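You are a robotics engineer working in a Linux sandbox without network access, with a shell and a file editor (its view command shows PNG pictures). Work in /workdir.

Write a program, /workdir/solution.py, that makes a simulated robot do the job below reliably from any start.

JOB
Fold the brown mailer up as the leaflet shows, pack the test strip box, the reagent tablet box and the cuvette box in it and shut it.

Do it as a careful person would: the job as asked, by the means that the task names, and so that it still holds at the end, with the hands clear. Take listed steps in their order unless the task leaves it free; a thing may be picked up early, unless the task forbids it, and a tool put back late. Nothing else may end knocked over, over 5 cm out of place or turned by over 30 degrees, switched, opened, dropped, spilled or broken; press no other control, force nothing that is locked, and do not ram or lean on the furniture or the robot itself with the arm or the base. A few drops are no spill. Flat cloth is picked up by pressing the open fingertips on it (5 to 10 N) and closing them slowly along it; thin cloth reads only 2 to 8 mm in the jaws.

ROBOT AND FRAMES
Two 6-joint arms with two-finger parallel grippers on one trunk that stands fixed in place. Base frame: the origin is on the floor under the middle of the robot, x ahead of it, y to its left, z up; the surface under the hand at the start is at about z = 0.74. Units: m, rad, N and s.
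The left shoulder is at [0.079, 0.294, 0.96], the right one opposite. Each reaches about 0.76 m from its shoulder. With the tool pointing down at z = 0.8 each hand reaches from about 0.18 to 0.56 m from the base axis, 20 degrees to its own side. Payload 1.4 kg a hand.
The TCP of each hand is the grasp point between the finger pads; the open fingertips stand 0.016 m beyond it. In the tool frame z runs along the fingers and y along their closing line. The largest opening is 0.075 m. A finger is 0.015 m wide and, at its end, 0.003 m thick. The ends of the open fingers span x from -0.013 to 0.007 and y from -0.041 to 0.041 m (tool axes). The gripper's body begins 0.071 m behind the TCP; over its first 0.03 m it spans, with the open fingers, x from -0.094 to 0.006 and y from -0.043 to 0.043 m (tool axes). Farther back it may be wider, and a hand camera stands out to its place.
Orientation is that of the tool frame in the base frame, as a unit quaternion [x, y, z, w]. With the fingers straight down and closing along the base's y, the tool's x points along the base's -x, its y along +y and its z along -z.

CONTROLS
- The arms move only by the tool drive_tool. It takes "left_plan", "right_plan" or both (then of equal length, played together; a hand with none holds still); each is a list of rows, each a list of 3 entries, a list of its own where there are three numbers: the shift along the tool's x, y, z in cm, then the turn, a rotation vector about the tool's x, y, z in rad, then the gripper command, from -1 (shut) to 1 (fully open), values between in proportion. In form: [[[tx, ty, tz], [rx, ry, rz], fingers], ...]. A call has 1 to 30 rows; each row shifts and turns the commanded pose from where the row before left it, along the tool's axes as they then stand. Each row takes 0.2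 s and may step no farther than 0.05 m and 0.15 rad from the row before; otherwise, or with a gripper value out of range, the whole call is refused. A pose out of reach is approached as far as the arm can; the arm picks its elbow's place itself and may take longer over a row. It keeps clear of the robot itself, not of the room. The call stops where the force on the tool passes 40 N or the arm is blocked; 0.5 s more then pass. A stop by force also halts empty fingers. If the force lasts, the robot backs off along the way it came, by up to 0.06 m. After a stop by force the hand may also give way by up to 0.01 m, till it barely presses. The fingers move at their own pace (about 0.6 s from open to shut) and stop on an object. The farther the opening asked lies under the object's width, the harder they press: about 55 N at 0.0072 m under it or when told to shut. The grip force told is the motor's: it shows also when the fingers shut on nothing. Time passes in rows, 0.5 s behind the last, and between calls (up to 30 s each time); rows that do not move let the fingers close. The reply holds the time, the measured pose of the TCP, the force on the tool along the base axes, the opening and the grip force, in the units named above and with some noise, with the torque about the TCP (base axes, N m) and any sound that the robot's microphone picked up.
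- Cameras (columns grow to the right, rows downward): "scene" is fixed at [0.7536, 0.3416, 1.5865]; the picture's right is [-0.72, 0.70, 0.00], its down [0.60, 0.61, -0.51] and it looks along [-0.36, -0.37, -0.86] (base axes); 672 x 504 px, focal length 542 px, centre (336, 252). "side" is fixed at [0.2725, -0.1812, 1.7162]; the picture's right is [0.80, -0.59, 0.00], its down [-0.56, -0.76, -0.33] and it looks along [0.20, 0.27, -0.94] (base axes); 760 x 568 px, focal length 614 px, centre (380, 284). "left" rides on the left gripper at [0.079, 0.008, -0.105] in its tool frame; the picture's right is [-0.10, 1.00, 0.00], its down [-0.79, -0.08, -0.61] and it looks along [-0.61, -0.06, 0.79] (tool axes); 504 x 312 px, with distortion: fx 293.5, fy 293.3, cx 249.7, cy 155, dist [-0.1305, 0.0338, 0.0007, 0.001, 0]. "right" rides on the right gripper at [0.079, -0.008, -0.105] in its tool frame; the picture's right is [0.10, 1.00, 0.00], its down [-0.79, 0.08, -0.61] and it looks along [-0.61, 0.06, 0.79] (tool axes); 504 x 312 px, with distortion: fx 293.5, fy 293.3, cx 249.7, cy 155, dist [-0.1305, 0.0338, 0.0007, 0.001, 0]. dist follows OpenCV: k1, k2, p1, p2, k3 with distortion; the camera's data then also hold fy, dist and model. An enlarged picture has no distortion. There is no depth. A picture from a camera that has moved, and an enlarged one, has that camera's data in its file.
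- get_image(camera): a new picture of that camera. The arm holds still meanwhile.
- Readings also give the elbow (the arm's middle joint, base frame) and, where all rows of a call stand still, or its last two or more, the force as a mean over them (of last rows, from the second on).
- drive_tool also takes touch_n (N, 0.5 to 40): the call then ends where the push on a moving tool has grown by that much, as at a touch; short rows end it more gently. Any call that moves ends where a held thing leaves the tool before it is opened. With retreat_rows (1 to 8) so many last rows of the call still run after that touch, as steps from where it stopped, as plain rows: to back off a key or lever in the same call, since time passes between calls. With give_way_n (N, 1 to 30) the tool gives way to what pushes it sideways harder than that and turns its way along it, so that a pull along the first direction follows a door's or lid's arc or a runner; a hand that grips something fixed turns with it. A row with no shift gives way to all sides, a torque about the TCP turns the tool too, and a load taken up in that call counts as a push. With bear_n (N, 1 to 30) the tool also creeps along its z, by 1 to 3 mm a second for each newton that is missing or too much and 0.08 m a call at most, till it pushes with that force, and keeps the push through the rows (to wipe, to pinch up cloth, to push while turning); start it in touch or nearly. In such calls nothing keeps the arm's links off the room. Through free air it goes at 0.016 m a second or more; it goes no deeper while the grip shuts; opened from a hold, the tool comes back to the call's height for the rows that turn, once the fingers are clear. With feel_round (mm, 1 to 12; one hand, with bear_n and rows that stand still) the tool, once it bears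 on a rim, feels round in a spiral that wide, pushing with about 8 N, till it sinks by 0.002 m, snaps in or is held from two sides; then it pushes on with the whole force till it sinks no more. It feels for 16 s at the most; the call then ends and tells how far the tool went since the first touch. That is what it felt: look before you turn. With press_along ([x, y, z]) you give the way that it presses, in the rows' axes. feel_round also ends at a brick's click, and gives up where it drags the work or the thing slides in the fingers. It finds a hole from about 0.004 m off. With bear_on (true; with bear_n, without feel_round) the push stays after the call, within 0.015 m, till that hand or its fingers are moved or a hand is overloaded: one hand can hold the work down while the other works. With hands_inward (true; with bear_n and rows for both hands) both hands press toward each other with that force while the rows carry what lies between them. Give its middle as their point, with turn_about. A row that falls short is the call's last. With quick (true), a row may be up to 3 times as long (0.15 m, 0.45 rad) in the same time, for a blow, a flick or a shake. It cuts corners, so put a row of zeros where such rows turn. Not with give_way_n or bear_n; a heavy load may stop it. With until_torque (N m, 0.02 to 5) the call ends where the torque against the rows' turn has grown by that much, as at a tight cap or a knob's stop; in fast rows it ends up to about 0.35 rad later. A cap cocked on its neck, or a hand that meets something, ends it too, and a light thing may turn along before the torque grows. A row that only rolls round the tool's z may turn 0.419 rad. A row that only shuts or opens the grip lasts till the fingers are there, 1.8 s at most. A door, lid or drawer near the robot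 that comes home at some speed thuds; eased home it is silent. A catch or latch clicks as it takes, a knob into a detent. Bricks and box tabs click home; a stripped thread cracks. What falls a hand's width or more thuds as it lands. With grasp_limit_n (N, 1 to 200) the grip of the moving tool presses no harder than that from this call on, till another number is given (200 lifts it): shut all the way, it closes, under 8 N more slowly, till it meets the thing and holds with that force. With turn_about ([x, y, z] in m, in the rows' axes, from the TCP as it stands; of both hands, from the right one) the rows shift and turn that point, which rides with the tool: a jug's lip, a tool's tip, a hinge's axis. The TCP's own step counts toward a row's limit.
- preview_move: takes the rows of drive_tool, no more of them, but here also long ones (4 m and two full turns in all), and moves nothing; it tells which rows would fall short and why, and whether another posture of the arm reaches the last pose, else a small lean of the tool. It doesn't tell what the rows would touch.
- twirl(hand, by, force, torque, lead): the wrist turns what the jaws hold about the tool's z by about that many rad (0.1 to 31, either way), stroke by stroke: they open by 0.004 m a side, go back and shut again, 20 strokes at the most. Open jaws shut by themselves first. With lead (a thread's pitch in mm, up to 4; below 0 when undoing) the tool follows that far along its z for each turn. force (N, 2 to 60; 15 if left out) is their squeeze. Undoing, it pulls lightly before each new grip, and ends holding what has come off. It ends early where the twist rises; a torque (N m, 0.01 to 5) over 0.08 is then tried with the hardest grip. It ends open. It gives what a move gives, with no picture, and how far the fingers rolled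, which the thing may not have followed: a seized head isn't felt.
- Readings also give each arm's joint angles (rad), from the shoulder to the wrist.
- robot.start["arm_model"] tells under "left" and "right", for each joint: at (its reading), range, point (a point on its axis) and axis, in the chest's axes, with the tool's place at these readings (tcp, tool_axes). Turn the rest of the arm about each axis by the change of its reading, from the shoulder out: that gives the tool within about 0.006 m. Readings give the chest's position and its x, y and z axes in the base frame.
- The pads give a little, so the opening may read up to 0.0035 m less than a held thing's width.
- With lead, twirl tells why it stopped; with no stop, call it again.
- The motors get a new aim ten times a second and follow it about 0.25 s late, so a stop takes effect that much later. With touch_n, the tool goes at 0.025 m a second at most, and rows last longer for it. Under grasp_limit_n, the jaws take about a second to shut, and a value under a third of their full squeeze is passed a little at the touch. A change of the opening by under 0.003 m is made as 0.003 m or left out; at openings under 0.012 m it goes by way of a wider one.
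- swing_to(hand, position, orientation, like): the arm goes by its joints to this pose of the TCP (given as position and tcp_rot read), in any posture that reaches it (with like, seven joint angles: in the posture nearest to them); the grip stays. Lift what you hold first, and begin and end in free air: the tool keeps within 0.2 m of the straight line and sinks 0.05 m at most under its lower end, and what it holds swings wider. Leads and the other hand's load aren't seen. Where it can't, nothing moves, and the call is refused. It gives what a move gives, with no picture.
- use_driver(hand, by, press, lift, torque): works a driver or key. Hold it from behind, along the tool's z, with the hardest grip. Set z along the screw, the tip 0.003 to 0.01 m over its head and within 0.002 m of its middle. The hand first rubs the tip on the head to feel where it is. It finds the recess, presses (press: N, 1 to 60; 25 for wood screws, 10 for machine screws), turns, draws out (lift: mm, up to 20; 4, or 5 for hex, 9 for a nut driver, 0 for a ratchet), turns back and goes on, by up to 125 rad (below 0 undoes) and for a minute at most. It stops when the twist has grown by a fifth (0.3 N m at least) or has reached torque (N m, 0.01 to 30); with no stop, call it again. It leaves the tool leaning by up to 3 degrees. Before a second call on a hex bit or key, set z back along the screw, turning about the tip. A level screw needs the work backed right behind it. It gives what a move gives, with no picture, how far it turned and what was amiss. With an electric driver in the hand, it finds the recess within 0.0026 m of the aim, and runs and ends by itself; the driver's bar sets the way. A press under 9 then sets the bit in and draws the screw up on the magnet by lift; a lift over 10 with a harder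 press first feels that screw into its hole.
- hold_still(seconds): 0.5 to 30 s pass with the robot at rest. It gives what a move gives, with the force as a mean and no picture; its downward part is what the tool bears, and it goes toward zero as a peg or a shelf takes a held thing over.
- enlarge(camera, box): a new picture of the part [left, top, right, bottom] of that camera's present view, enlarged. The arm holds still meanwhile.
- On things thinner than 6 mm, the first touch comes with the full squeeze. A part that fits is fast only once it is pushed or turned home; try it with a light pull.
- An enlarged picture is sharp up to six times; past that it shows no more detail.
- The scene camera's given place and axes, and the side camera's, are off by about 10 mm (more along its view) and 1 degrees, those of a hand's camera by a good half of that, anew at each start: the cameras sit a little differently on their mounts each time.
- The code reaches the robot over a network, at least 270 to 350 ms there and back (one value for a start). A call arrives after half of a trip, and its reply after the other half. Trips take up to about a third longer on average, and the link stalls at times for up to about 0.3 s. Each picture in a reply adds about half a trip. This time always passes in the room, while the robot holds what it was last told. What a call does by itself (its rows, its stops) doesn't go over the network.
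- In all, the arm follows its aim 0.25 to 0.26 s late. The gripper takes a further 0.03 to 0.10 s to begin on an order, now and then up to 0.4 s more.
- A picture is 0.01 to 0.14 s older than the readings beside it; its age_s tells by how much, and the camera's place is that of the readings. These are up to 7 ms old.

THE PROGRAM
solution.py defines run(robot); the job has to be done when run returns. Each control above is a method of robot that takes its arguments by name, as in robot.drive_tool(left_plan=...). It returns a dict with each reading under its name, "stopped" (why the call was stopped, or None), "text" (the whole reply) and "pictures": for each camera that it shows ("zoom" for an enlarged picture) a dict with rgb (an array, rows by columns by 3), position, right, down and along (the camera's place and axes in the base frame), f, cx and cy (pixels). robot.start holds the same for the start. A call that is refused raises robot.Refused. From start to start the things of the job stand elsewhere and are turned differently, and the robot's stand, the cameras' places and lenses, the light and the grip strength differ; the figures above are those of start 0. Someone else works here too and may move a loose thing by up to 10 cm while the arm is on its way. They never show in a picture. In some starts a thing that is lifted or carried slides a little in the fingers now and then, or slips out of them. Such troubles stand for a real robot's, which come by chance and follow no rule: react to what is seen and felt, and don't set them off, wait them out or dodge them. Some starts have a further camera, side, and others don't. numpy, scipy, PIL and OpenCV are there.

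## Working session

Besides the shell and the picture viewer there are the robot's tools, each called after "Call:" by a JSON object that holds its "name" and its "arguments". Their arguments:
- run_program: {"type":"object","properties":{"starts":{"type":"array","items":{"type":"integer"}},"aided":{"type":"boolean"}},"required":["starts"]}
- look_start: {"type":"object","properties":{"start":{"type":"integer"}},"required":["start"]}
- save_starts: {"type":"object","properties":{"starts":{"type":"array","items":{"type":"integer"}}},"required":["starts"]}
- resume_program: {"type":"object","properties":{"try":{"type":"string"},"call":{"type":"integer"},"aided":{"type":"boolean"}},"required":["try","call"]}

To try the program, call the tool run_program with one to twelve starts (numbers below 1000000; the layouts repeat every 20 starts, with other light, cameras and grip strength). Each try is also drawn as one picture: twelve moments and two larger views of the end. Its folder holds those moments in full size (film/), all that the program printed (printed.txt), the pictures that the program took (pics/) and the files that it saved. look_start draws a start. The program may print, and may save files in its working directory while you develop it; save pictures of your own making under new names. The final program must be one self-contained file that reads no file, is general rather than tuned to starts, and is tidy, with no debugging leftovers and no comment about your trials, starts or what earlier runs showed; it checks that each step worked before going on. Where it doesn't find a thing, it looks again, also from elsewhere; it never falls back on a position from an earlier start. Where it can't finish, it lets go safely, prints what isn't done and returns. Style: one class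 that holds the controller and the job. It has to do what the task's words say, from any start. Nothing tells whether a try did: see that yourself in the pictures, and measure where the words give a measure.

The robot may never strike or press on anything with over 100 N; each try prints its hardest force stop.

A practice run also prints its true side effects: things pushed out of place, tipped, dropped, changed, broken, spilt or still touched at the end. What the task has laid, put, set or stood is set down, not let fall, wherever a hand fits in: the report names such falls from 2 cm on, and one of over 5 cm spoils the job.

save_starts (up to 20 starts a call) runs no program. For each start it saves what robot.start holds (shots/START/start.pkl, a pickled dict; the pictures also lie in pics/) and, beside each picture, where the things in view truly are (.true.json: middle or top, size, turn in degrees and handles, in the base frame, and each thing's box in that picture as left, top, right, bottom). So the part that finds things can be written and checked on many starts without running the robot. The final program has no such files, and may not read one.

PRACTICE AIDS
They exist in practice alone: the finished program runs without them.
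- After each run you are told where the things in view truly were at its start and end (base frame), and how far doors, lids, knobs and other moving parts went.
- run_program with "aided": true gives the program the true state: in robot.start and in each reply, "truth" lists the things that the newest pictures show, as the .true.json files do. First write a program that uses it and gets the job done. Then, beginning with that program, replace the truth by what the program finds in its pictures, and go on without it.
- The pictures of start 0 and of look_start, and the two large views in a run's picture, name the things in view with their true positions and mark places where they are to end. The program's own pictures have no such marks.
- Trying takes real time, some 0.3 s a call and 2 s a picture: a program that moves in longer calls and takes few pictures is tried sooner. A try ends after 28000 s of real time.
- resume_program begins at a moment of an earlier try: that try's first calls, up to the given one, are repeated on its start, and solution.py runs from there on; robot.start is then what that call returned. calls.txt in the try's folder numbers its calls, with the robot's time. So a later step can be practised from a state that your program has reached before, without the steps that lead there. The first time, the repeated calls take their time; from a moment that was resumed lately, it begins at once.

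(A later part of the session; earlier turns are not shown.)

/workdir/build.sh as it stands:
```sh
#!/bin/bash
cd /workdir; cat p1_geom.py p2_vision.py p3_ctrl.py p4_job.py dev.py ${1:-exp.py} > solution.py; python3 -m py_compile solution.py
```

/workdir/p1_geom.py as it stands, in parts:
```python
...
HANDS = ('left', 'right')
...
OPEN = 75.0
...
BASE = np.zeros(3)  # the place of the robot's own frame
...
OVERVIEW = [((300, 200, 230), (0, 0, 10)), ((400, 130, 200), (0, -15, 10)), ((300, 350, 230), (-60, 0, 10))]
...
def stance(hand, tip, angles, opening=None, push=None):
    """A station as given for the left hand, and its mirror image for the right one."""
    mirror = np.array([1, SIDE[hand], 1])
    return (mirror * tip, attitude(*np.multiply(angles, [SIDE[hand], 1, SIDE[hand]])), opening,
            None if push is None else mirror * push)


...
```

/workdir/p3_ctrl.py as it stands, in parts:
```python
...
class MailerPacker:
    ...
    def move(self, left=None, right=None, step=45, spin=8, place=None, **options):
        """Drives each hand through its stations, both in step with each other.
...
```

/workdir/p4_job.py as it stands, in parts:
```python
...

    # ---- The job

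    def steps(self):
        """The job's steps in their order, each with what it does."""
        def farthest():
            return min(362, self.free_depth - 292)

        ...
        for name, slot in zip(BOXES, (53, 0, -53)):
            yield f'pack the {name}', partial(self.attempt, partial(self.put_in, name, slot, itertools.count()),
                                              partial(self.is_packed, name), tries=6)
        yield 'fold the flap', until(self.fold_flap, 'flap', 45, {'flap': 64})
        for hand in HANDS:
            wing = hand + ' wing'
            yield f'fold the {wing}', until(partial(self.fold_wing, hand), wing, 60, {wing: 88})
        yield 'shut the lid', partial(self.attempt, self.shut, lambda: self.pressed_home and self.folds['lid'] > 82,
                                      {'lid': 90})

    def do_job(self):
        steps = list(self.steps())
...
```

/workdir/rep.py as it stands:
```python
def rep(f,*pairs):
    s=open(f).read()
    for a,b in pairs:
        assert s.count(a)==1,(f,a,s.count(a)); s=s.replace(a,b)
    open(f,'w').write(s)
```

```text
truly, at the end (base frame, m): brown mailer middle [0.405, 0.003, 0.741], turned -90.0 degrees; test strip box middle [0.411, 0.058, 0.751], turned -90.0 degrees; reagent tablet box middle [0.41, 0.003, 0.752], turned -91.0 degrees; cuvette box middle [0.408, -0.053, 0.751], turned -90.0 degrees; brown mailer right wall top middle [0.406, -0.092, 0.803], turned to 81.0 degrees (shut 90.0, open 0.0); brown mailer left wall top middle [0.405, 0.098, 0.803], turned to 80.2 degrees (shut 90.0, open 0.0); brown mailer right front ear middle [0.375, -0.092, 0.771], turned to 89.5 degrees (shut 90.0, open 0.0); brown mailer left front ear middle [0.374, 0.098, 0.771], turned to 89.5 degrees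 (shut 90.0, open 0.0); brown mailer right outer wall middle [0.406, -0.096, 0.772], turned to 89.6 degrees (shut 90.0, open 0.0); brown mailer left outer wall middle [0.405, 0.101, 0.772], turned to 89.6 degrees (shut 90.0, open 0.0); brown mailer right inner wall middle [0.406, -0.089, 0.774], turned to 98.2 degrees (shut 90.0, open 0.0); brown mailer left inner wall middle [0.405, 0.094, 0.774], turned to 99.0 degrees (shut 90.0, open 0.0); brown mailer right lid wing middle [0.407, -0.083, 0.778], turned to 92.0 degrees (shut 90.0, open 0.0); brown mailer left lid wing middle [0.406, 0.09, 0.778], turned to 89.9 degrees (shut 90.0, open 0.0); brown mailer left back ear middle [0.434, 0.098, 0.77], turned to 89.5 degrees (shut 90.0, open 0.0); brown mailer lid middle [0.406, 0.003, 0.8], turned to 91.3 degrees (shut 90.0, open 0.0)
truly, parts that move: brown mailer right back ear turns from 90 (shut) to 0 (open) degrees: 0 at the start, -22.6 to 145.1 on the way, 89.5 at the end; brown mailer right outer wall turns from 90 (shut) to 0 (open) degrees: -0 at the start, -0.1 to 90.4 on the way, 89.6 at the end; brown mailer left back ear turns from 90 (shut) to 0 (open) degrees: 0 at the start, -8.6 to 143.4 on the way, 89.5 at the end; brown mailer left wall top turns from 90 (shut) to 0 (open) degrees: 0 at the start, 0 to 91.1 on the way, 80.2 at the end; brown mailer left inner wall turns from 90 (shut) to 0 (open) degrees: 0 at the start, 0 to 109.6 on the way, 99 at the end; brown mailer right wall top turns from 90 (shut) to 0 (open) degrees: 0 at the start, 0 to 98.1 on the way, 81 at the end; brown mailer left outer wall turns from 90 (shut) to 0 (open) degrees: -0 at the start, -0.1 to 90.4 on the way, 89.6 at the end; brown mailer right inner wall turns from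 90 (shut) to 0 (open) degrees: 0 at the start, 0 to 107.6 on the way, 98.2 at the end
Done: find the mailer.
Done: make room for folding.
Done: prise the back wall up.
Done: lift the back wall.
Done: prise the front wall up.
Done: fold the front wall.
Done: fold the back wall.
Done: fold the left front ear in.
Done: fold the right front ear in.
Done: fold the left back ear in.
Done: fold the right back ear in.
Done: roll the left wall.
Done: roll the right wall.
Done: pack the test strip box.
Done: pack the reagent tablet box.
Done: pack the cuvette box.
Done: fold the flap.
Done: fold the left wing.
Done: fold the right wing.
Done: shut the lid.
The mailer is folded, packed and shut.

start 130: the program ran to its end; ended at 1072 s after 603 calls; force stops 0; side effects: none; picture: runs/084_start130/film.png
truly, at the start (base frame, m): brown mailer middle [0.353, 0.018, 0.741], turned -55.0 degrees; test strip box middle [0.401, 0.495, 0.748], turned 142.0 degrees; brown mailer inside top [0.356, 0.02, 0.743], turned -55.0 degrees; reagent tablet box middle [0.535, 0.368, 0.749], turned -17.0 degrees; cuvette box middle [0.565, -0.219, 0.748], turned -134.0 degrees; brown mailer front wall middle [0.284, -0.03, 0.741], turned to 0.0 degrees (shut 90.0, open 0.0); brown mailer right front ear middle [0.352, -0.127, 0.741], turned to -0.0 degrees (shut 90.0, open 0.0); brown mailer left front ear middle [0.217, 0.068, 0.741], turned to -0.0 degrees (shut 90.0, open 0.0); brown mailer right outer wall middle [0.426, -0.088, 0.741], turned to -0.0 degrees (shut 90.0, open 0.0); brown mailer left outer wall middle [0.279, 0.124, 0.741], turned to -0.0 degrees (shut 90.0, open 0.0); brown mailer left back ear middle [0.353, 0.163, 0.741], turned to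 0.0 degrees (shut 90.0, open 0.0); brown mailer left inner wall middle [0.241, 0.179, 0.741], turned to 0.0 degrees (shut 90.0, open 0.0); brown mailer left wall top middle [0.26, 0.152, 0.741], turned to 0.0 degrees (shut 90.0, open 0.0); brown mailer back wall middle [0.422, 0.066, 0.741], turned to -0.0 degrees (shut 90.0, open 0.0); brown mailer right wall top middle [0.446, -0.116, 0.741], turned to 0.0 degrees (shut 90.0, open 0.0); brown mailer left lid wing middle [0.428, 0.203, 0.741], turned to 0.0 degrees (shut 90.0, open 0.0)
truly, at the end (base frame, m): brown mailer middle [0.394, 0.005, 0.741], turned -88.0 degrees; test strip box middle [0.393, 0.063, 0.751], turned 92.0 degrees; brown mailer inside top [0.398, 0.005, 0.743], turned -88.0 degrees; reagent tablet box middle [0.398, 0.009, 0.752], turned -88.0 degrees; cuvette box middle [0.394, -0.05, 0.751], turned -88.0 degrees; brown mailer right wall top middle [0.397, -0.091, 0.803], turned to 80.8 degrees (shut 90.0, open 0.0); brown mailer left wall top middle [0.39, 0.1, 0.803], turned to 81.2 degrees (shut 90.0, open 0.0); brown mailer right outer wall middle [0.397, -0.094, 0.772], turned to 89.6 degrees (shut 90.0, open 0.0); brown mailer left front ear middle [0.359, 0.098, 0.771], turned to 89.5 degrees (shut 90.0, open 0.0); brown mailer left outer wall middle [0.39, 0.103, 0.772], turned to 89.6 degrees (shut 90.0, open 0.0); brown mailer right inner wall middle [0.397, -0.087, 0.774], turned to 98.4 degrees (shut 90.0, open 0.0); brown mailer right lid wing middle [0.398, -0.081, 0.778], turned to 92.9 degrees (shut 90.0, open 0.0); brown mailer left inner wall middle [0.39, 0.096, 0.774], turned to 98.1 degrees (shut 90.0, open 0.0); brown mailer left lid wing middle [0.391, 0.091, 0.778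], turned to 90.4 degrees (shut 90.0, open 0.0); brown mailer right back ear middle [0.427, -0.089, 0.77], turned to 89.5 degrees (shut 90.0, open 0.0); brown mailer left back ear middle [0.419, 0.101, 0.77], turned to 89.5 degrees (shut 90.0, open 0.0)
truly, parts that move: brown mailer front wall turns from 90 (shut) to 0 (open) degrees: 0 at the start, 0 to 147.2 on the way, 89.2 at the end; brown mailer right front ear turns from 90 (shut) to 0 (open) degrees: -0 at the start, -28.4 to 152.1 on the way, 89.5 at the end; brown mailer left front ear turns from 90 (shut) to 0 (open) degrees: -0 at the start, -28.4 to 154.2 on the way, 89.5 at the end; brown mailer right outer wall turns from 90 (shut) to 0 (open) degrees: -0 at the start, -0.1 to 90.4 on the way, 89.6 at the end; brown mailer left outer wall turns from 90 (shut) to 0 (open) degrees: -0 at the start, -0 to 90.4 on the way, 89.6 at the end; brown mailer left back ear turns from 90 (shut) to 0 (open) degrees: 0 at the start, -11.8 to 143.1 on the way, 89.5 at the end; brown mailer left inner wall turns from 90 (shut) to 0 (open) degrees: 0 at the start, 0 to 109.1 on the way, 98.1 at the end; brown mailer left wall top turns from 90 (shut) to 0 (open) degrees: 0 at the start, 0 to 98.2 on the way, 81.2 at the end
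Done: find the mailer.
Done: make room for folding.
Done: prise the back wall up.
Done: lift the back wall.
Done: prise the front wall up.
Done: fold the front wall.
Done: fold the back wall.
Done: fold the left front ear in.
Done: fold the right front ear in.
Done: fold the left back ear in.
Done: fold the right back ear in.
Done: roll the left wall.
Done: roll the right wall.
Done: pack the test strip box.
Done: pack the reagent tablet box.
Done: pack the cuvette box.
Done: fold the flap.
Done: fold the left wing.
Done: fold the right wing.
Done: shut the lid.
The mailer is folded, packed and shut.

start 131: the program ran to its end; ended at 1043 s after 595 calls; force stops 0; side effects: none; picture: runs/084_start131/film.png
truly, at the start (base frame, m): brown mailer middle [0.418, -0.092, 0.741], turned -89.0 degrees; test strip box middle [0.448, 0.309, 0.748], turned -9.0 degrees; brown mailer inside top [0.422, -0.092, 0.743], turned -89.0 degrees; reagent tablet box middle [0.318, 0.213, 0.749], turned 28.0 degrees; cuvette box middle [0.583, -0.319, 0.748], turned -175.0 degrees; brown mailer right front ear middle [0.337, -0.212, 0.741], turned to -0.0 degrees (shut 90.0, open 0.0); brown mailer front wall middle [0.333, -0.094, 0.741], turned to 0.0 degrees (shut 90.0, open 0.0); brown mailer right outer wall middle [0.421, -0.221, 0.741], turned to -0.0 degrees (shut 90.0, open 0.0); brown mailer left front ear middle [0.332, 0.025, 0.741], turned to -0.0 degrees (shut 90.0, open 0.0); brown mailer left inner wall middle [0.413, 0.104, 0.741], turned to 0.0 degrees (shut 90.0, open 0.0); brown mailer left wall top middle [0.414, 0.071, 0.741], turned to 0.0 degrees (shut 90.0, open 0.0); brown mailer right wall top middle [0.422, -0.254,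 0.741], turned to 0.0 degrees (shut 90.0, open 0.0); brown mailer left outer wall middle [0.415, 0.037, 0.741], turned to -0.0 degrees (shut 90.0, open 0.0); brown mailer right inner wall middle [0.422, -0.288, 0.741], turned to 0.0 degrees (shut 90.0, open 0.0); brown mailer right back ear middle [0.504, -0.208, 0.741], turned to 0.0 degrees (shut 90.0, open 0.0); brown mailer back wall middle [0.502, -0.09, 0.741], turned to -0.0 degrees (shut 90.0, open 0.0)
truly, at the end (base frame, m): brown mailer middle [0.375, -0.006, 0.741], turned -91.0 degrees; test strip box middle [0.379, 0.051, 0.751], turned -92.0 degrees; brown mailer inside top [0.379, -0.006, 0.743], turned -91.0 degrees; reagent tablet box middle [0.381, -0.005, 0.752], turned 89.0 degrees; cuvette box middle [0.376, -0.061, 0.751], turned -92.0 degrees; brown mailer right wall top middle [0.373, -0.101, 0.803], turned to 81.2 degrees (shut 90.0, open 0.0); brown mailer left wall top middle [0.377, 0.089, 0.803], turned to 81.7 degrees (shut 90.0, open 0.0); brown mailer right front ear middle [0.343, -0.101, 0.771], turned to 89.5 degrees (shut 90.0, open 0.0); brown mailer left front ear middle [0.346, 0.089, 0.771], turned to 89.5 degrees (shut 90.0, open 0.0); brown mailer right outer wall middle [0.373, -0.105, 0.772], turned to 89.6 degrees (shut 90.0, open 0.0); brown mailer left outer wall middle [0.377, 0.092, 0.772], turned to 89.6 degrees (shut 90.0, open 0.0); brown mailer right inner wall middle [0.374, -0.098, 0.774], turned to 98.0 degrees (shut 90.0, open 0.0); brown mailer left inner wall middle [0.377, 0.085, 0.774], turned to 97.6 degrees (shut 90.0, open 0.0); brown mailer right lid wing middle [0.375, -0.092, 0.778], turned to 92.5 degrees (shut 90.0, open 0.0); brown mailer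 left lid wing middle [0.377, 0.08, 0.778], turned to 91.7 degrees (shut 90.0, open 0.0); brown mailer left back ear middle [0.406, 0.088, 0.77], turned to 89.5 degrees (shut 90.0, open 0.0)
truly, parts that move: brown mailer right front ear turns from 90 (shut) to 0 (open) degrees: -0 at the start, -24.1 to 153.3 on the way, 89.5 at the end; brown mailer front wall turns from 90 (shut) to 0 (open) degrees: 0 at the start, 0 to 145.1 on the way, 89.2 at the end; brown mailer right outer wall turns from 90 (shut) to 0 (open) degrees: -0 at the start, -0.1 to 90.4 on the way, 89.6 at the end; brown mailer left front ear turns from 90 (shut) to 0 (open) degrees: -0 at the start, -24.1 to 154.3 on the way, 89.5 at the end; brown mailer left inner wall turns from 90 (shut) to 0 (open) degrees: 0 at the start, 0 to 110 on the way, 97.6 at the end; brown mailer left wall top turns from 90 (shut) to 0 (open) degrees: 0 at the start, 0 to 98 on the way, 81.7 at the end; brown mailer right wall top turns from 90 (shut) to 0 (open) degrees: 0 at the start, 0 to 98.1 on the way, 81.2 at the end; brown mailer left outer wall turns from 90 (shut) to 0 (open) degrees: -0 at the start, -0 to 90.4 on the way, 89.6 at the end
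Done: find the mailer.
Done: make room for folding.
Done: prise the back wall up.
Done: lift the back wall.
Done: prise the front wall up.
Done: fold the front wall.
Done: fold the back wall.
Done: fold the left front ear in.
Done: fold the right front ear in.
Done: fold the left back ear in.
Done: fold the right back ear in.
Done: roll the left wall.
Done: roll the right wall.
Done: pack the test strip box.
Done: pack the reagent tablet box.
Done: pack the cuvette box.
Done: fold the flap.
Done: fold the left wing.
Done: fold the right wing.
Done: shut the lid.
The mailer is folded, packed and shut.
```

```bash
cd /workdir && cp solution.py old/solution_084.py && ls runs/084_start120 runs/084_start120/film && cat montage.py && ls v | head -50 && ls v | grep -i leaf
```

```text
runs/084_start120:
calls.txt
film
film.png
pics
printed.txt
solution.py

runs/084_start120/film:
00_0s.png
01_32s.png
02_92s.png
03_140s.png
04_198s.png
05_276s.png
06_431s.png
07_590s.png
08_727s.png
09_852s.png
10_1048s.png
11_1169s.png
import sys
from PIL import Image, ImageDraw
def montage(files,out,cols=3,w=None,labels=None):
    ims=[Image.open(f).convert('RGB') if isinstance(f,str) else f for f in files]
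    w=w or ims[0].width
    ims=[i.resize((w,int(i.height*w/i.width)),Image.LANCZOS) for i in ims]
    h=max(i.height for i in ims)
    rows=(len(ims)+cols-1)//cols
    M=Image.new('RGB',(cols*w,rows*h))
    for k,i in enumerate(ims):
        d=ImageDraw.Draw(i); lab=labels[k] if labels else (files[k][-40:] if isinstance(files[k],str) else str(k))
        d.rectangle([0,0,6*len(lab)+4,12],fill=(0,0,0)); d.text((2,0),lab,fill=(255,255,0))
        M.paste(i,((k%cols)*w,(k//cols)*h))
    M.save(out)
if __name__=='__main__':
    montage(sys.argv[4:],sys.argv[1],int(sys.argv[2]),int(sys.argv[3]))
cal11.pkl
cal16.pkl
cal3.pkl
caldata.pkl
g.png
leaf.png
m.png
m1.png
m2.png
mos.npy
r1.pkl
r2.pkl
rect.npy
rect.png
s.png
top.png
leaf.png
```

View /workdir/runs/084_start120/film.png

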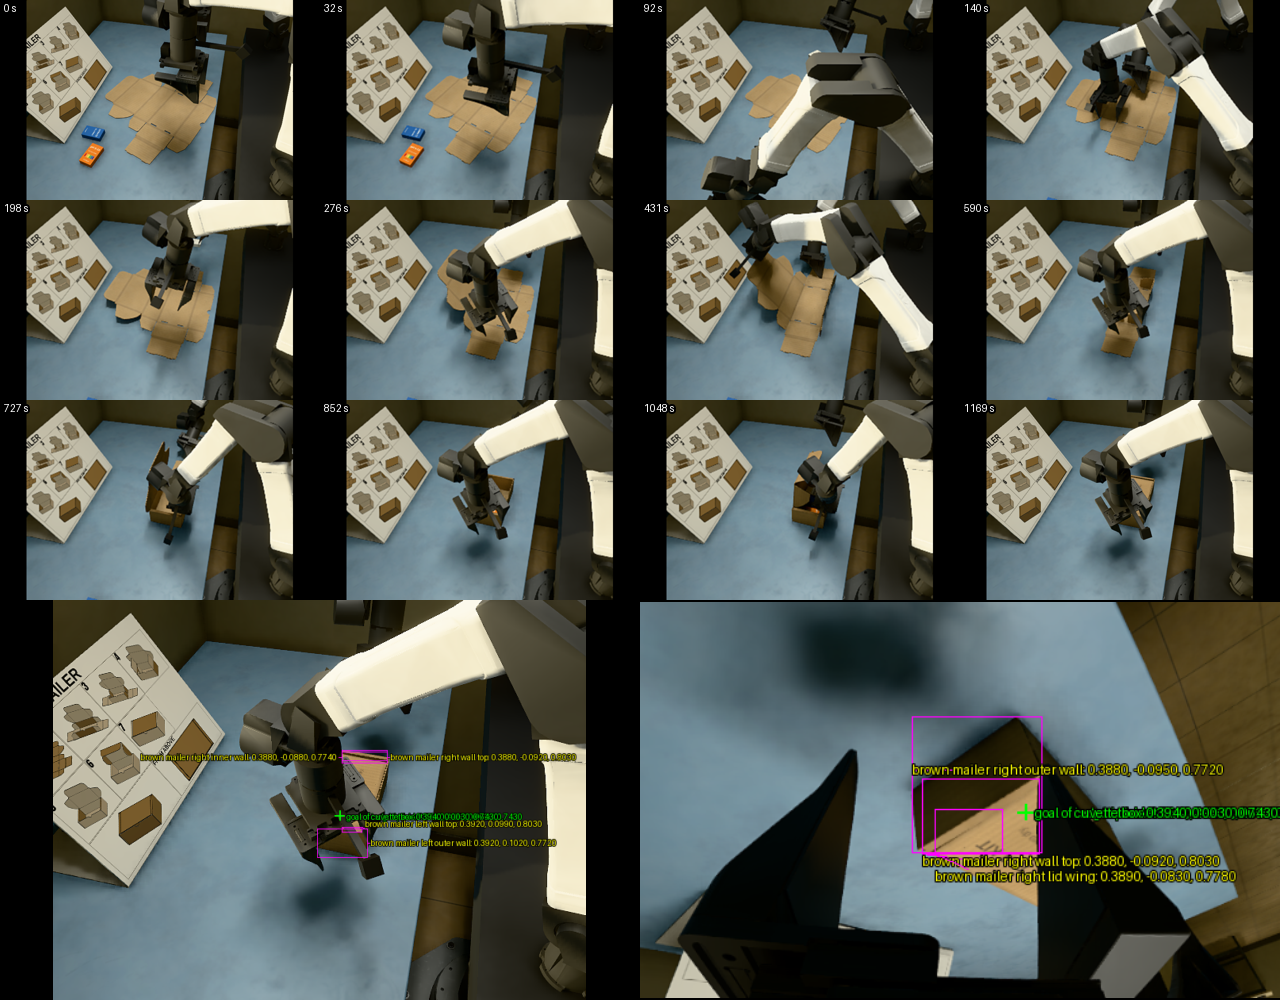

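```bash
cd /workdir && F=""; for d in runs/084_start1*; do F="$F $(ls $d/pics/*left.png | tail -3 | head -1)"; done; python3 montage.py v/m.png 3 460 $F; ls runs/084_start120/pics | tail -14
```

```text
647_right.json
647_right.png
682_left.json
682_left.png
683_right.json
683_right.png
685_left.json
685_left.png
687_right.json
687_right.png
689_left.json
689_left.png
690_right.json
690_right.png
```

View /workdir/v/m.png

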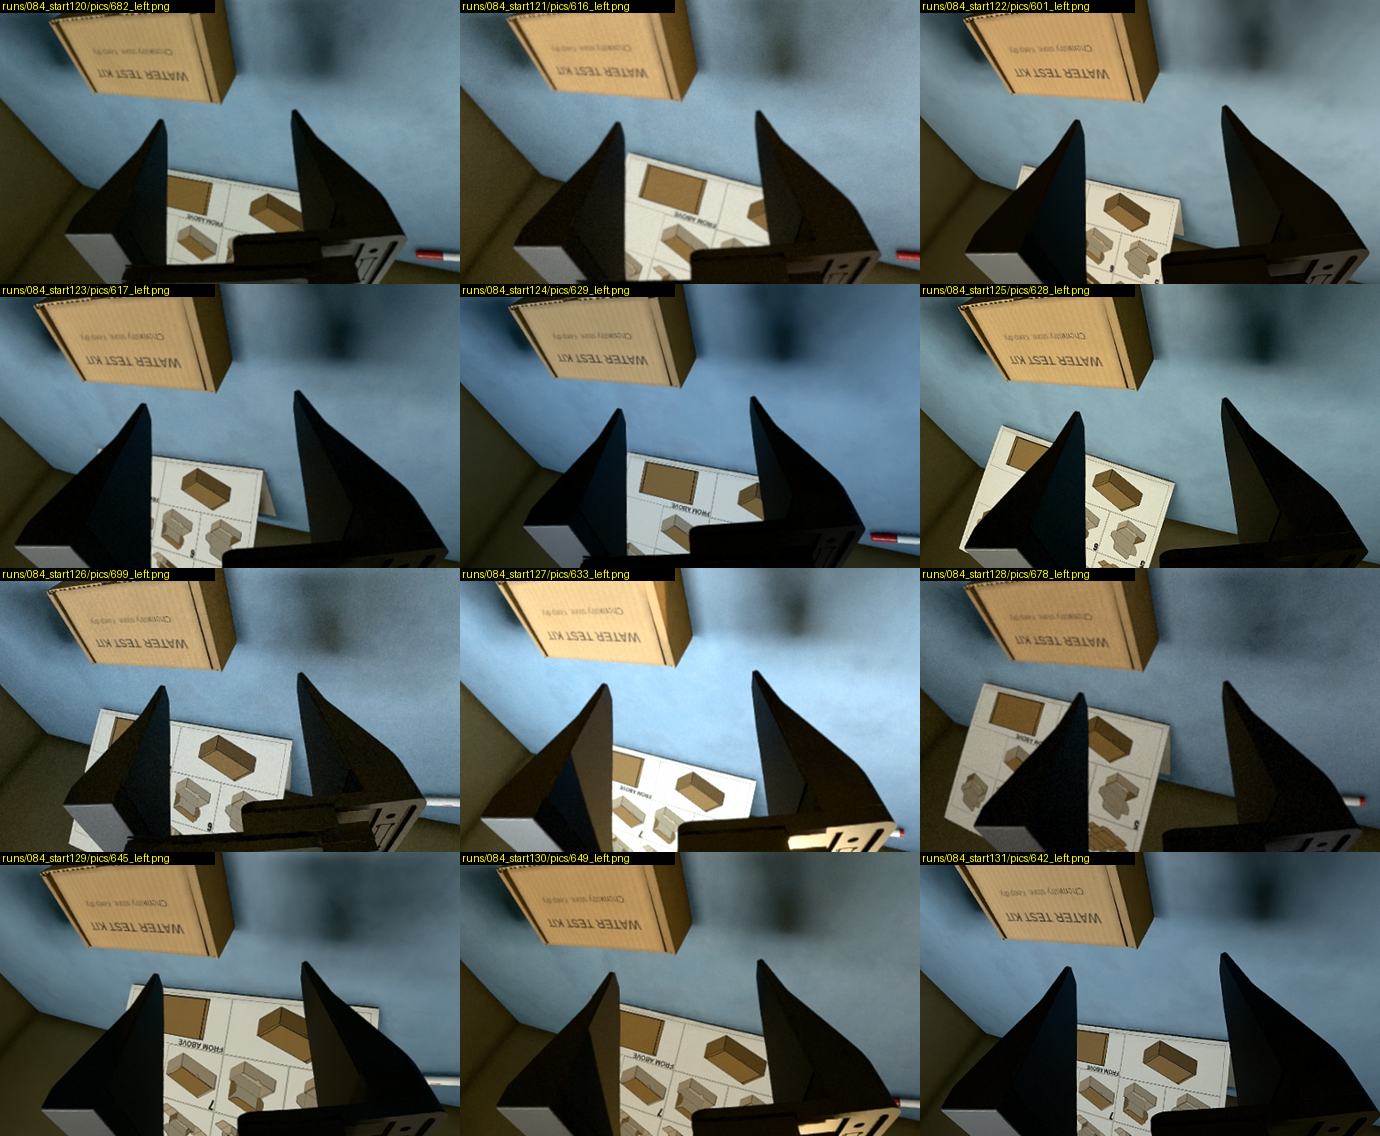

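View /workdir/v/leaf.png

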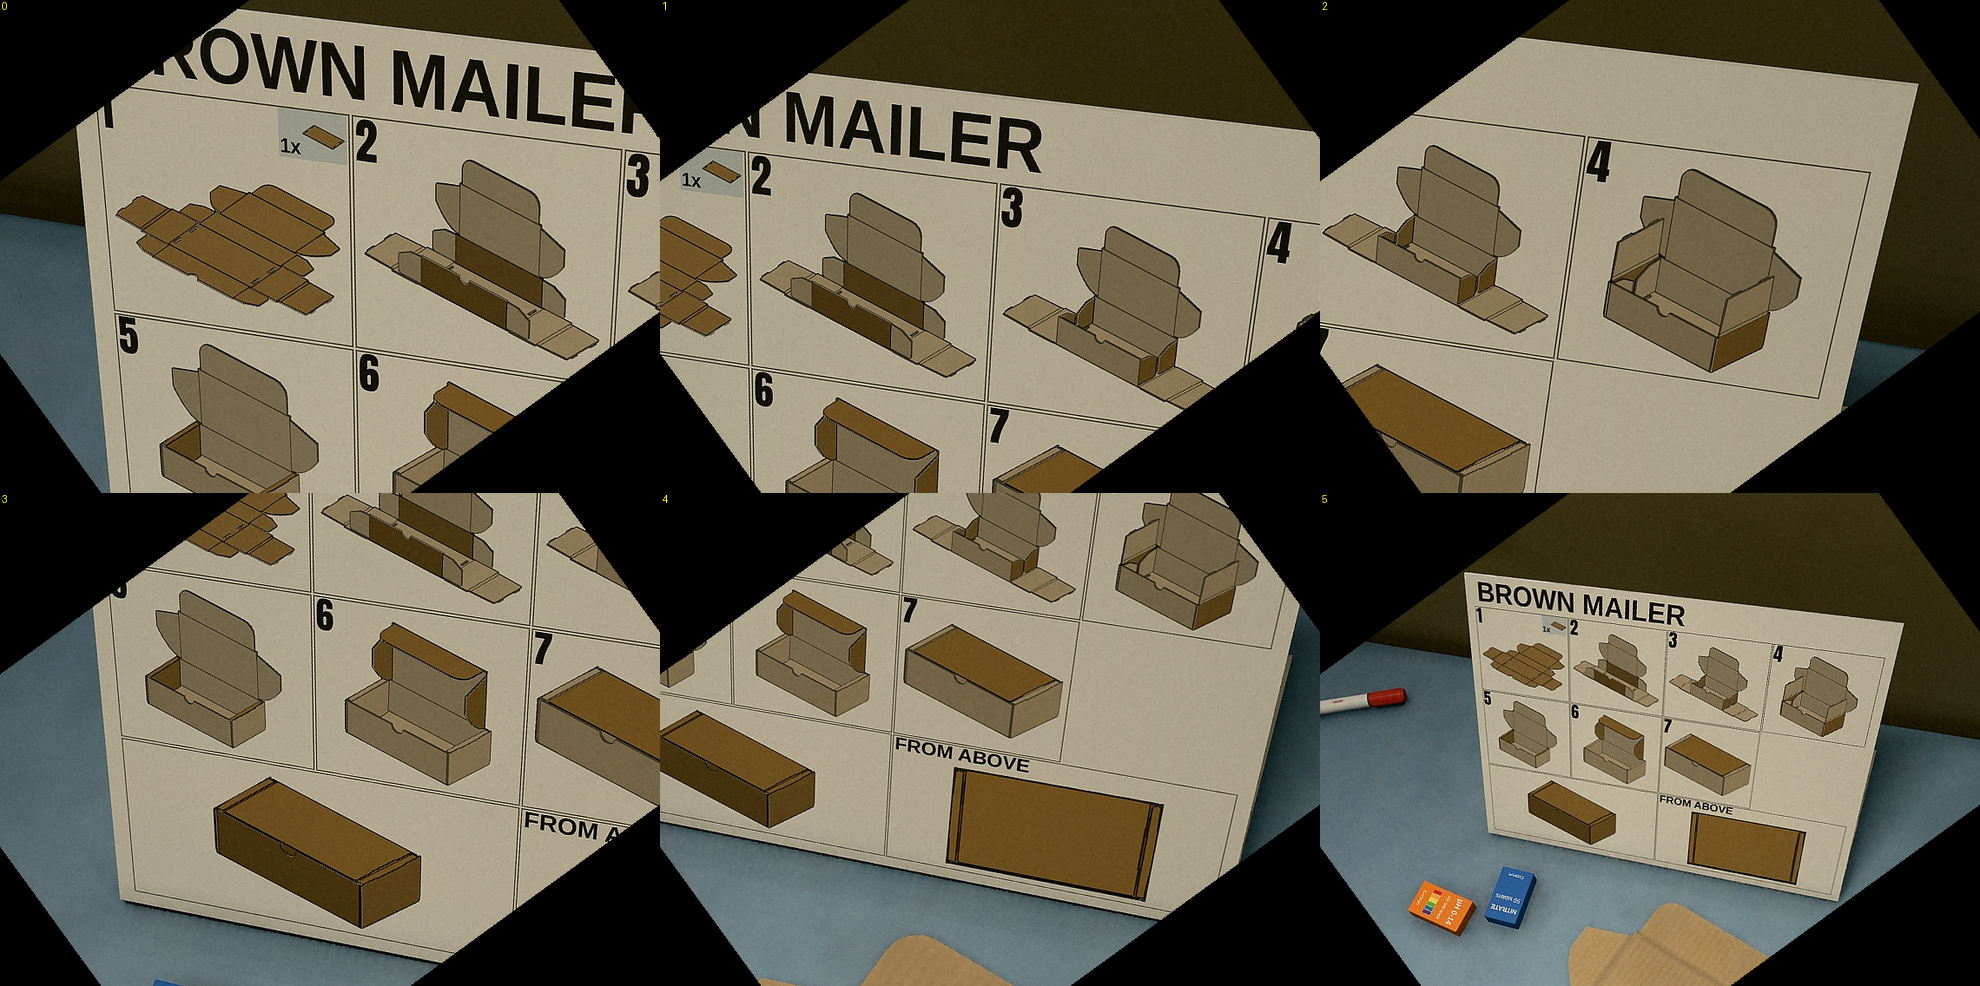

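```bash
cd /workdir && head -5 runs/084_start120/calls.txt | cut -c1-200; for s in 120 122 124 128; do echo == $s; grep -n -i -E 'stop|force' runs/084_start$s/calls.txt | cut -c1-220 | head; done
```

```text
1 1.4 s drive_tool
2 1.8 s get_image
3 2.3 s get_image
4 2.9 s get_image
5 5.0 s drive_tool
== 120
== 122
== 124
== 128
```

```bash
cd /workdir && python3 - <<'E'
from rep import rep
rep('p4_job.py',
("""    # ---- The job

""","""    # ---- The job

    def withdraw(self):
        self.move(**{hand: stance(hand, *OVERVIEW[0], OPEN) for hand in HANDS}, place=BASE)

"""),
("""                                      {'lid': 90})
""","""                                      {'lid': 90})
        yield 'take the hands away', self.withdraw
"""))
E
cat exp.py; ./build.sh; cat l.sh; df -h /workdir | tail -1; du -sh runs
```

```text
def run(robot):
    Dev(robot).go()
#!/bin/bash
# l.sh [run number] [egrep pattern]: the logs of a run's starts
n=${1:-$(ls runs | sort -V | tail -1 | cut -d_ -f1)}; [ "$n" = . ] && n=$(ls runs | sort -V | tail -1 | cut -d_ -f1)
for d in runs/${n}*; do echo "#### $d"; grep -E "${2:-^[^ ]|LIMIT|stopp|reach}" $d/log.txt | cut -c1-${W:-230}; cat $d/printed.txt; done
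/dev/vda        252G  6.5G   75G   8% /
5.0G	runs
```

Call:
{"name": "run_program", "arguments": {"starts": [132,133,134,135,136,137,138,139,120,122,124,128], "aided": true}}

```text
start 132: the program ran to its end; ended at 1072 s after 592 calls; force stops 0; side effects: none; picture: runs/085_start132/film.png
truly, at the start (base frame, m): brown mailer middle [0.344, -0.038, 0.741], turned -81.0 degrees; test strip box middle [0.371, 0.296, 0.748], turned 109.0 degrees; brown mailer inside top [0.348, -0.037, 0.743], turned -81.0 degrees; reagent tablet box middle [0.458, 0.351, 0.749], turned -21.0 degrees; cuvette box middle [0.601, -0.268, 0.748], turned 114.0 degrees; brown mailer front wall middle [0.261, -0.05, 0.741], turned to 0.0 degrees (shut 90.0, open 0.0); brown mailer right outer wall middle [0.364, -0.165, 0.741], turned to -0.0 degrees (shut 90.0, open 0.0); brown mailer back wall middle [0.428, -0.025, 0.741], turned to -0.0 degrees (shut 90.0, open 0.0); brown mailer right front ear middle [0.28, -0.167, 0.741], turned to -0.0 degrees (shut 90.0, open 0.0); brown mailer right wall top middle [0.369, -0.199, 0.741], turned to 0.0 degrees (shut 90.0, open 0.0); brown mailer right back ear middle [0.444, -0.142, 0.741], turned to 0.0 degrees (shut 90.0, open 0.0); brown mailer left front ear middle [0.244, 0.067, 0.741], turned to -0.0 degrees (shut 90.0, open 0.0); brown mailer left outer wall middle [0.325, 0.09, 0.741], turned to -0.0 degrees (shut 90.0, open 0.0); brown mailer right inner wall middle [0.374, -0.231, 0.741], turned to 0.0 degrees (shut 90.0, open 0.0); brown mailer left back ear middle [0.409, 0.092, 0.741], turned to 0.0 degrees (shut 90.0, open 0.0); brown mailer left wall top middle [0.32, 0.123, 0.741], turned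 to 0.0 degrees (shut 90.0, open 0.0)
truly, at the end (base frame, m): brown mailer middle [0.373, 0.014, 0.741], turned -91.0 degrees; test strip box middle [0.38, 0.071, 0.751], turned 88.0 degrees; brown mailer inside top [0.377, 0.014, 0.743], turned -91.0 degrees; reagent tablet box middle [0.379, 0.015, 0.752], turned -92.0 degrees; cuvette box middle [0.373, -0.043, 0.751], turned 89.0 degrees; brown mailer left wall top middle [0.374, 0.109, 0.803], turned to 80.5 degrees (shut 90.0, open 0.0); brown mailer right wall top middle [0.373, -0.081, 0.803], turned to 80.5 degrees (shut 90.0, open 0.0); brown mailer left front ear middle [0.344, 0.109, 0.771], turned to 89.5 degrees (shut 90.0, open 0.0); brown mailer left outer wall middle [0.374, 0.112, 0.772], turned to 89.6 degrees (shut 90.0, open 0.0); brown mailer left lid wing middle [0.375, 0.1, 0.778], turned to 91.4 degrees (shut 90.0, open 0.0); brown mailer right front ear middle [0.342, -0.081, 0.771], turned to 89.5 degrees (shut 90.0, open 0.0); brown mailer left inner wall middle [0.374, 0.105, 0.774], turned to 98.7 degrees (shut 90.0, open 0.0); brown mailer right outer wall middle [0.373, -0.085, 0.772], turned to 89.6 degrees (shut 90.0, open 0.0); brown mailer right lid wing middle [0.374, -0.073, 0.778], turned to 90.3 degrees (shut 90.0, open 0.0); brown mailer right inner wall middle [0.373, -0.078, 0.774], turned to 98.7 degrees (shut 90.0, open 0.0); brown mailer left back ear middle [0.404, 0.109, 0.77], turned to 89.5 degrees (shut 90.0, open 0.0)
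truly, parts that move: brown mailer front wall turns from 90 (shut) to 0 (open) degrees: 0 at the start, 0 to 145.4 on the way, 89.2 at the end; brown mailer right outer wall turns from 90 (shut) to 0 (open) degrees: -0 at the start, -0.1 to 90.4 on the way, 89.6 at the end; brown mailer back wall turns from 90 (shut) to 0 (open) degrees: -0 at the start, -0 to 147.3 on the way, 91.3 at the end; brown mailer right front ear turns from 90 (shut) to 0 (open) degrees: -0 at the start, -24.9 to 149.7 on the way, 89.5 at the end; brown mailer right wall top turns from 90 (shut) to 0 (open) degrees: 0 at the start, 0 to 98.3 on the way, 80.5 at the end; brown mailer right back ear turns from 90 (shut) to 0 (open) degrees: 0 at the start, -26.2 to 147.9 on the way, 89.5 at the end; brown mailer left front ear turns from 90 (shut) to 0 (open) degrees: -0 at the start, -24.9 to 149.2 on the way, 89.5 at the end; brown mailer left outer wall turns from 90 (shut) to 0 (open) degrees: -0 at the start, -0 to 90.4 on the way, 89.6 at the end

start 133: the program ran to its end; ended at 1084 s after 601 calls; force stops 0; side effects: none; picture: runs/085_start133/film.png
truly, at the start (base frame, m): brown mailer middle [0.336, 0.113, 0.741], turned -90.0 degrees; test strip box middle [0.413, 0.35, 0.748], turned -130.0 degrees; brown mailer inside top [0.34, 0.113, 0.743], turned -90.0 degrees; reagent tablet box middle [0.529, 0.331, 0.749], turned -122.0 degrees; cuvette box middle [0.541, -0.074, 0.748], turned 86.0 degrees; brown mailer right front ear middle [0.252, -0.005, 0.741], turned to -0.0 degrees (shut 90.0, open 0.0); brown mailer right outer wall middle [0.335, -0.016, 0.741], turned to -0.0 degrees (shut 90.0, open 0.0); brown mailer right wall top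 middle [0.335, -0.049, 0.741], turned to 0.0 degrees (shut 90.0, open 0.0); brown mailer right inner wall middle [0.335, -0.083, 0.741], turned to 0.0 degrees (shut 90.0, open 0.0); brown mailer front wall middle [0.252, 0.114, 0.741], turned to -0.0 degrees (shut 90.0, open 0.0); brown mailer right back ear middle [0.418, -0.006, 0.741], turned to 0.0 degrees (shut 90.0, open 0.0); brown mailer left outer wall middle [0.337, 0.242, 0.741], turned to -0.0 degrees (shut 90.0, open 0.0); brown mailer left wall top middle [0.337, 0.276, 0.741], turned to 0.0 degrees (shut 90.0, open 0.0); brown mailer left front ear middle [0.254, 0.233, 0.741], turned to -0.0 degrees (shut 90.0, open 0.0); brown mailer left inner wall middle [0.337, 0.31, 0.741], turned to 0.0 degrees (shut 90.0, open 0.0); brown mailer back wall middle [0.421, 0.113, 0.741], turned to -0.0 degrees (shut 90.0, open 0.0)
truly, at the end (base frame, m): brown mailer middle [0.369, 0.011, 0.741], turned -87.0 degrees; test strip box middle [0.368, 0.069, 0.751], turned -89.0 degrees; reagent tablet box middle [0.374, 0.015, 0.752], turned -88.0 degrees; cuvette box middle [0.371, -0.042, 0.751], turned 92.0 degrees; brown mailer left wall top middle [0.364, 0.106, 0.803], turned to 80.9 degrees (shut 90.0, open 0.0); brown mailer right wall top middle [0.374, -0.084, 0.803], turned to 81.8 degrees (shut 90.0, open 0.0); brown mailer left front ear middle [0.334, 0.105, 0.771], turned to 89.5 degrees (shut 90.0, open 0.0); brown mailer left lid wing middle [0.365, 0.098, 0.779], turned to 90.9 degrees (shut 90.0, open 0.0); brown mailer left outer wall middle [0.364, 0.109, 0.772], turned to 89.6 degrees (shut 90.0, open 0.0); brown mailer left inner wall middle [0.365, 0.102, 0.774], turned to 98.3 degrees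 (shut 90.0, open 0.0); brown mailer right front ear middle [0.343, -0.085, 0.771], turned to 89.5 degrees (shut 90.0, open 0.0); brown mailer right outer wall middle [0.374, -0.087, 0.772], turned to 89.6 degrees (shut 90.0, open 0.0); brown mailer left back ear middle [0.394, 0.108, 0.77], turned to 89.5 degrees (shut 90.0, open 0.0); brown mailer right lid wing middle [0.374, -0.075, 0.779], turned to 91.5 degrees (shut 90.0, open 0.0); brown mailer right inner wall middle [0.373, -0.08, 0.774], turned to 97.5 degrees (shut 90.0, open 0.0); brown mailer right back ear middle [0.403, -0.082, 0.77], turned to 89.5 degrees (shut 90.0, open 0.0)
truly, parts that move: brown mailer right front ear turns from 90 (shut) to 0 (open) degrees: -0 at the start, -25.4 to 152.3 on the way, 89.5 at the end; brown mailer right outer wall turns from 90 (shut) to 0 (open) degrees: -0 at the start, -0.1 to 90.4 on the way, 89.6 at the end; brown mailer right wall top turns from 90 (shut) to 0 (open) degrees: 0 at the start, 0 to 98 on the way, 81.8 at the end; brown mailer right inner wall turns from 90 (shut) to 0 (open) degrees: 0 at the start, 0 to 108.9 on the way, 97.5 at the end; brown mailer front wall turns from 90 (shut) to 0 (open) degrees: -0 at the start, -0 to 145.6 on the way, 89.1 at the end; brown mailer right back ear turns from 90 (shut) to 0 (open) degrees: 0 at the start, -26.7 to 150.2 on the way, 89.5 at the end; brown mailer left outer wall turns from 90 (shut) to 0 (open) degrees: -0 at the start, -0 to 90.4 on the way, 89.6 at the end; brown mailer left wall top turns from 90 (shut) to 0 (open) degrees: 0 at the start, 0 to 97.2 on the way, 80.9 at the end

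start 134: the program ran to its end; ended at 791 s after 419 calls; force stops 2, the hardest at 54 N; side effects: none; picture: runs/085_start134/film.png
truly, at the start (base frame, m): brown mailer middle [0.413, -0.045, 0.741], turned -88.0 degrees; test strip box middle [0.427, 0.297, 0.748], turned -49.0 degrees; brown mailer inside top [0.417, -0.045, 0.743], turned -88.0 degrees; reagent tablet box middle [0.573, 0.173, 0.749], turned 158.0 degrees; cuvette box middle [0.584, -0.242, 0.748], turned 28.0 degrees; brown mailer front wall middle [0.329, -0.048, 0.741], turned to 0.0 degrees (shut 90.0, open 0.0); brown mailer right front ear middle [0.334, -0.166, 0.741], turned to -0.0 degrees (shut 90.0, open 0.0); brown mailer left front ear middle [0.326, 0.071, 0.741], turned to -0.0 degrees (shut 90.0, open 0.0); brown mailer right outer wall middle [0.417, -0.174, 0.741], turned to -0.0 degrees (shut 90.0, open 0.0); brown mailer left wall top middle [0.407, 0.118, 0.741], turned to 0.0 degrees (shut 90.0, open 0.0); brown mailer left inner wall middle [0.406, 0.151, 0.741], turned to 0.0 degrees (shut 90.0, open 0.0); brown mailer left outer wall middle [0.409, 0.084, 0.741], turned to -0.0 degrees (shut 90.0, open 0.0); brown mailer right wall top middle [0.419, -0.208, 0.741], turned to 0.0 degrees (shut 90.0, open 0.0); brown mailer right inner wall middle [0.42, -0.241, 0.741], turned to 0.0 degrees (shut 90.0, open 0.0); brown mailer back wall middle [0.498, -0.042, 0.741], turned to -0.0 degrees (shut 90.0, open 0.0); brown mailer right back ear middle [0.5, -0.161, 0.741], turned to 0.0 degrees (shut 90.0, open 0.0)
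truly, at the end (base frame, m): brown mailer middle [0.371, 0.009, 0.741], turned -88.0 degrees; test strip box middle [0.374, 0.432, 0.748], turned -90.0 degrees; brown mailer inside top [0.375, 0.009, 0.743], turned -88.0 degrees; reagent tablet box middle [0.48, 0.432, 0.749], turned 90.0 degrees; cuvette box middle [0.373, -0.43, 0.748], turned 89.0 degrees; brown mailer left wall top middle [0.367, 0.145, 0.793], turned to 34.8 degrees (shut 90.0, open 0.0); brown mailer left inner wall middle [0.368, 0.117, 0.807], turned to 72.4 degrees (shut 90.0, open 0.0); brown mailer left lid wing middle [0.426, 0.119, 0.855], turned to 12.6 degrees (shut 90.0, open 0.0); brown mailer right inner wall middle [0.377, -0.187, 0.743], turned to -0.0 degrees (shut 90.0, open 0.0); brown mailer left outer wall middle [0.367, 0.126, 0.766], turned to 51.8 degrees (shut 90.0, open 0.0); brown mailer right wall top middle [0.376, -0.154, 0.742], turned to 0.7 degrees (shut 90.0, open 0.0); brown mailer left front ear middle [0.335, 0.103, 0.772], turned to 89.4 degrees (shut 90.0, open 0.0); brown mailer right lid wing middle [0.437, -0.099, 0.855], turned to 0.1 degrees (shut 90.0, open 0.0); brown mailer right front ear middle [0.341, -0.088, 0.772], turned to 87.5 degrees (shut 90.0, open 0.0); brown mailer right outer wall middle [0.375, -0.12, 0.742], turned to 0.5 degrees (shut 90.0, open 0.0); brown mailer left back ear middle [0.4, 0.106, 0.772], turned to 86.7 degrees (shut 90.0, open 0.0)
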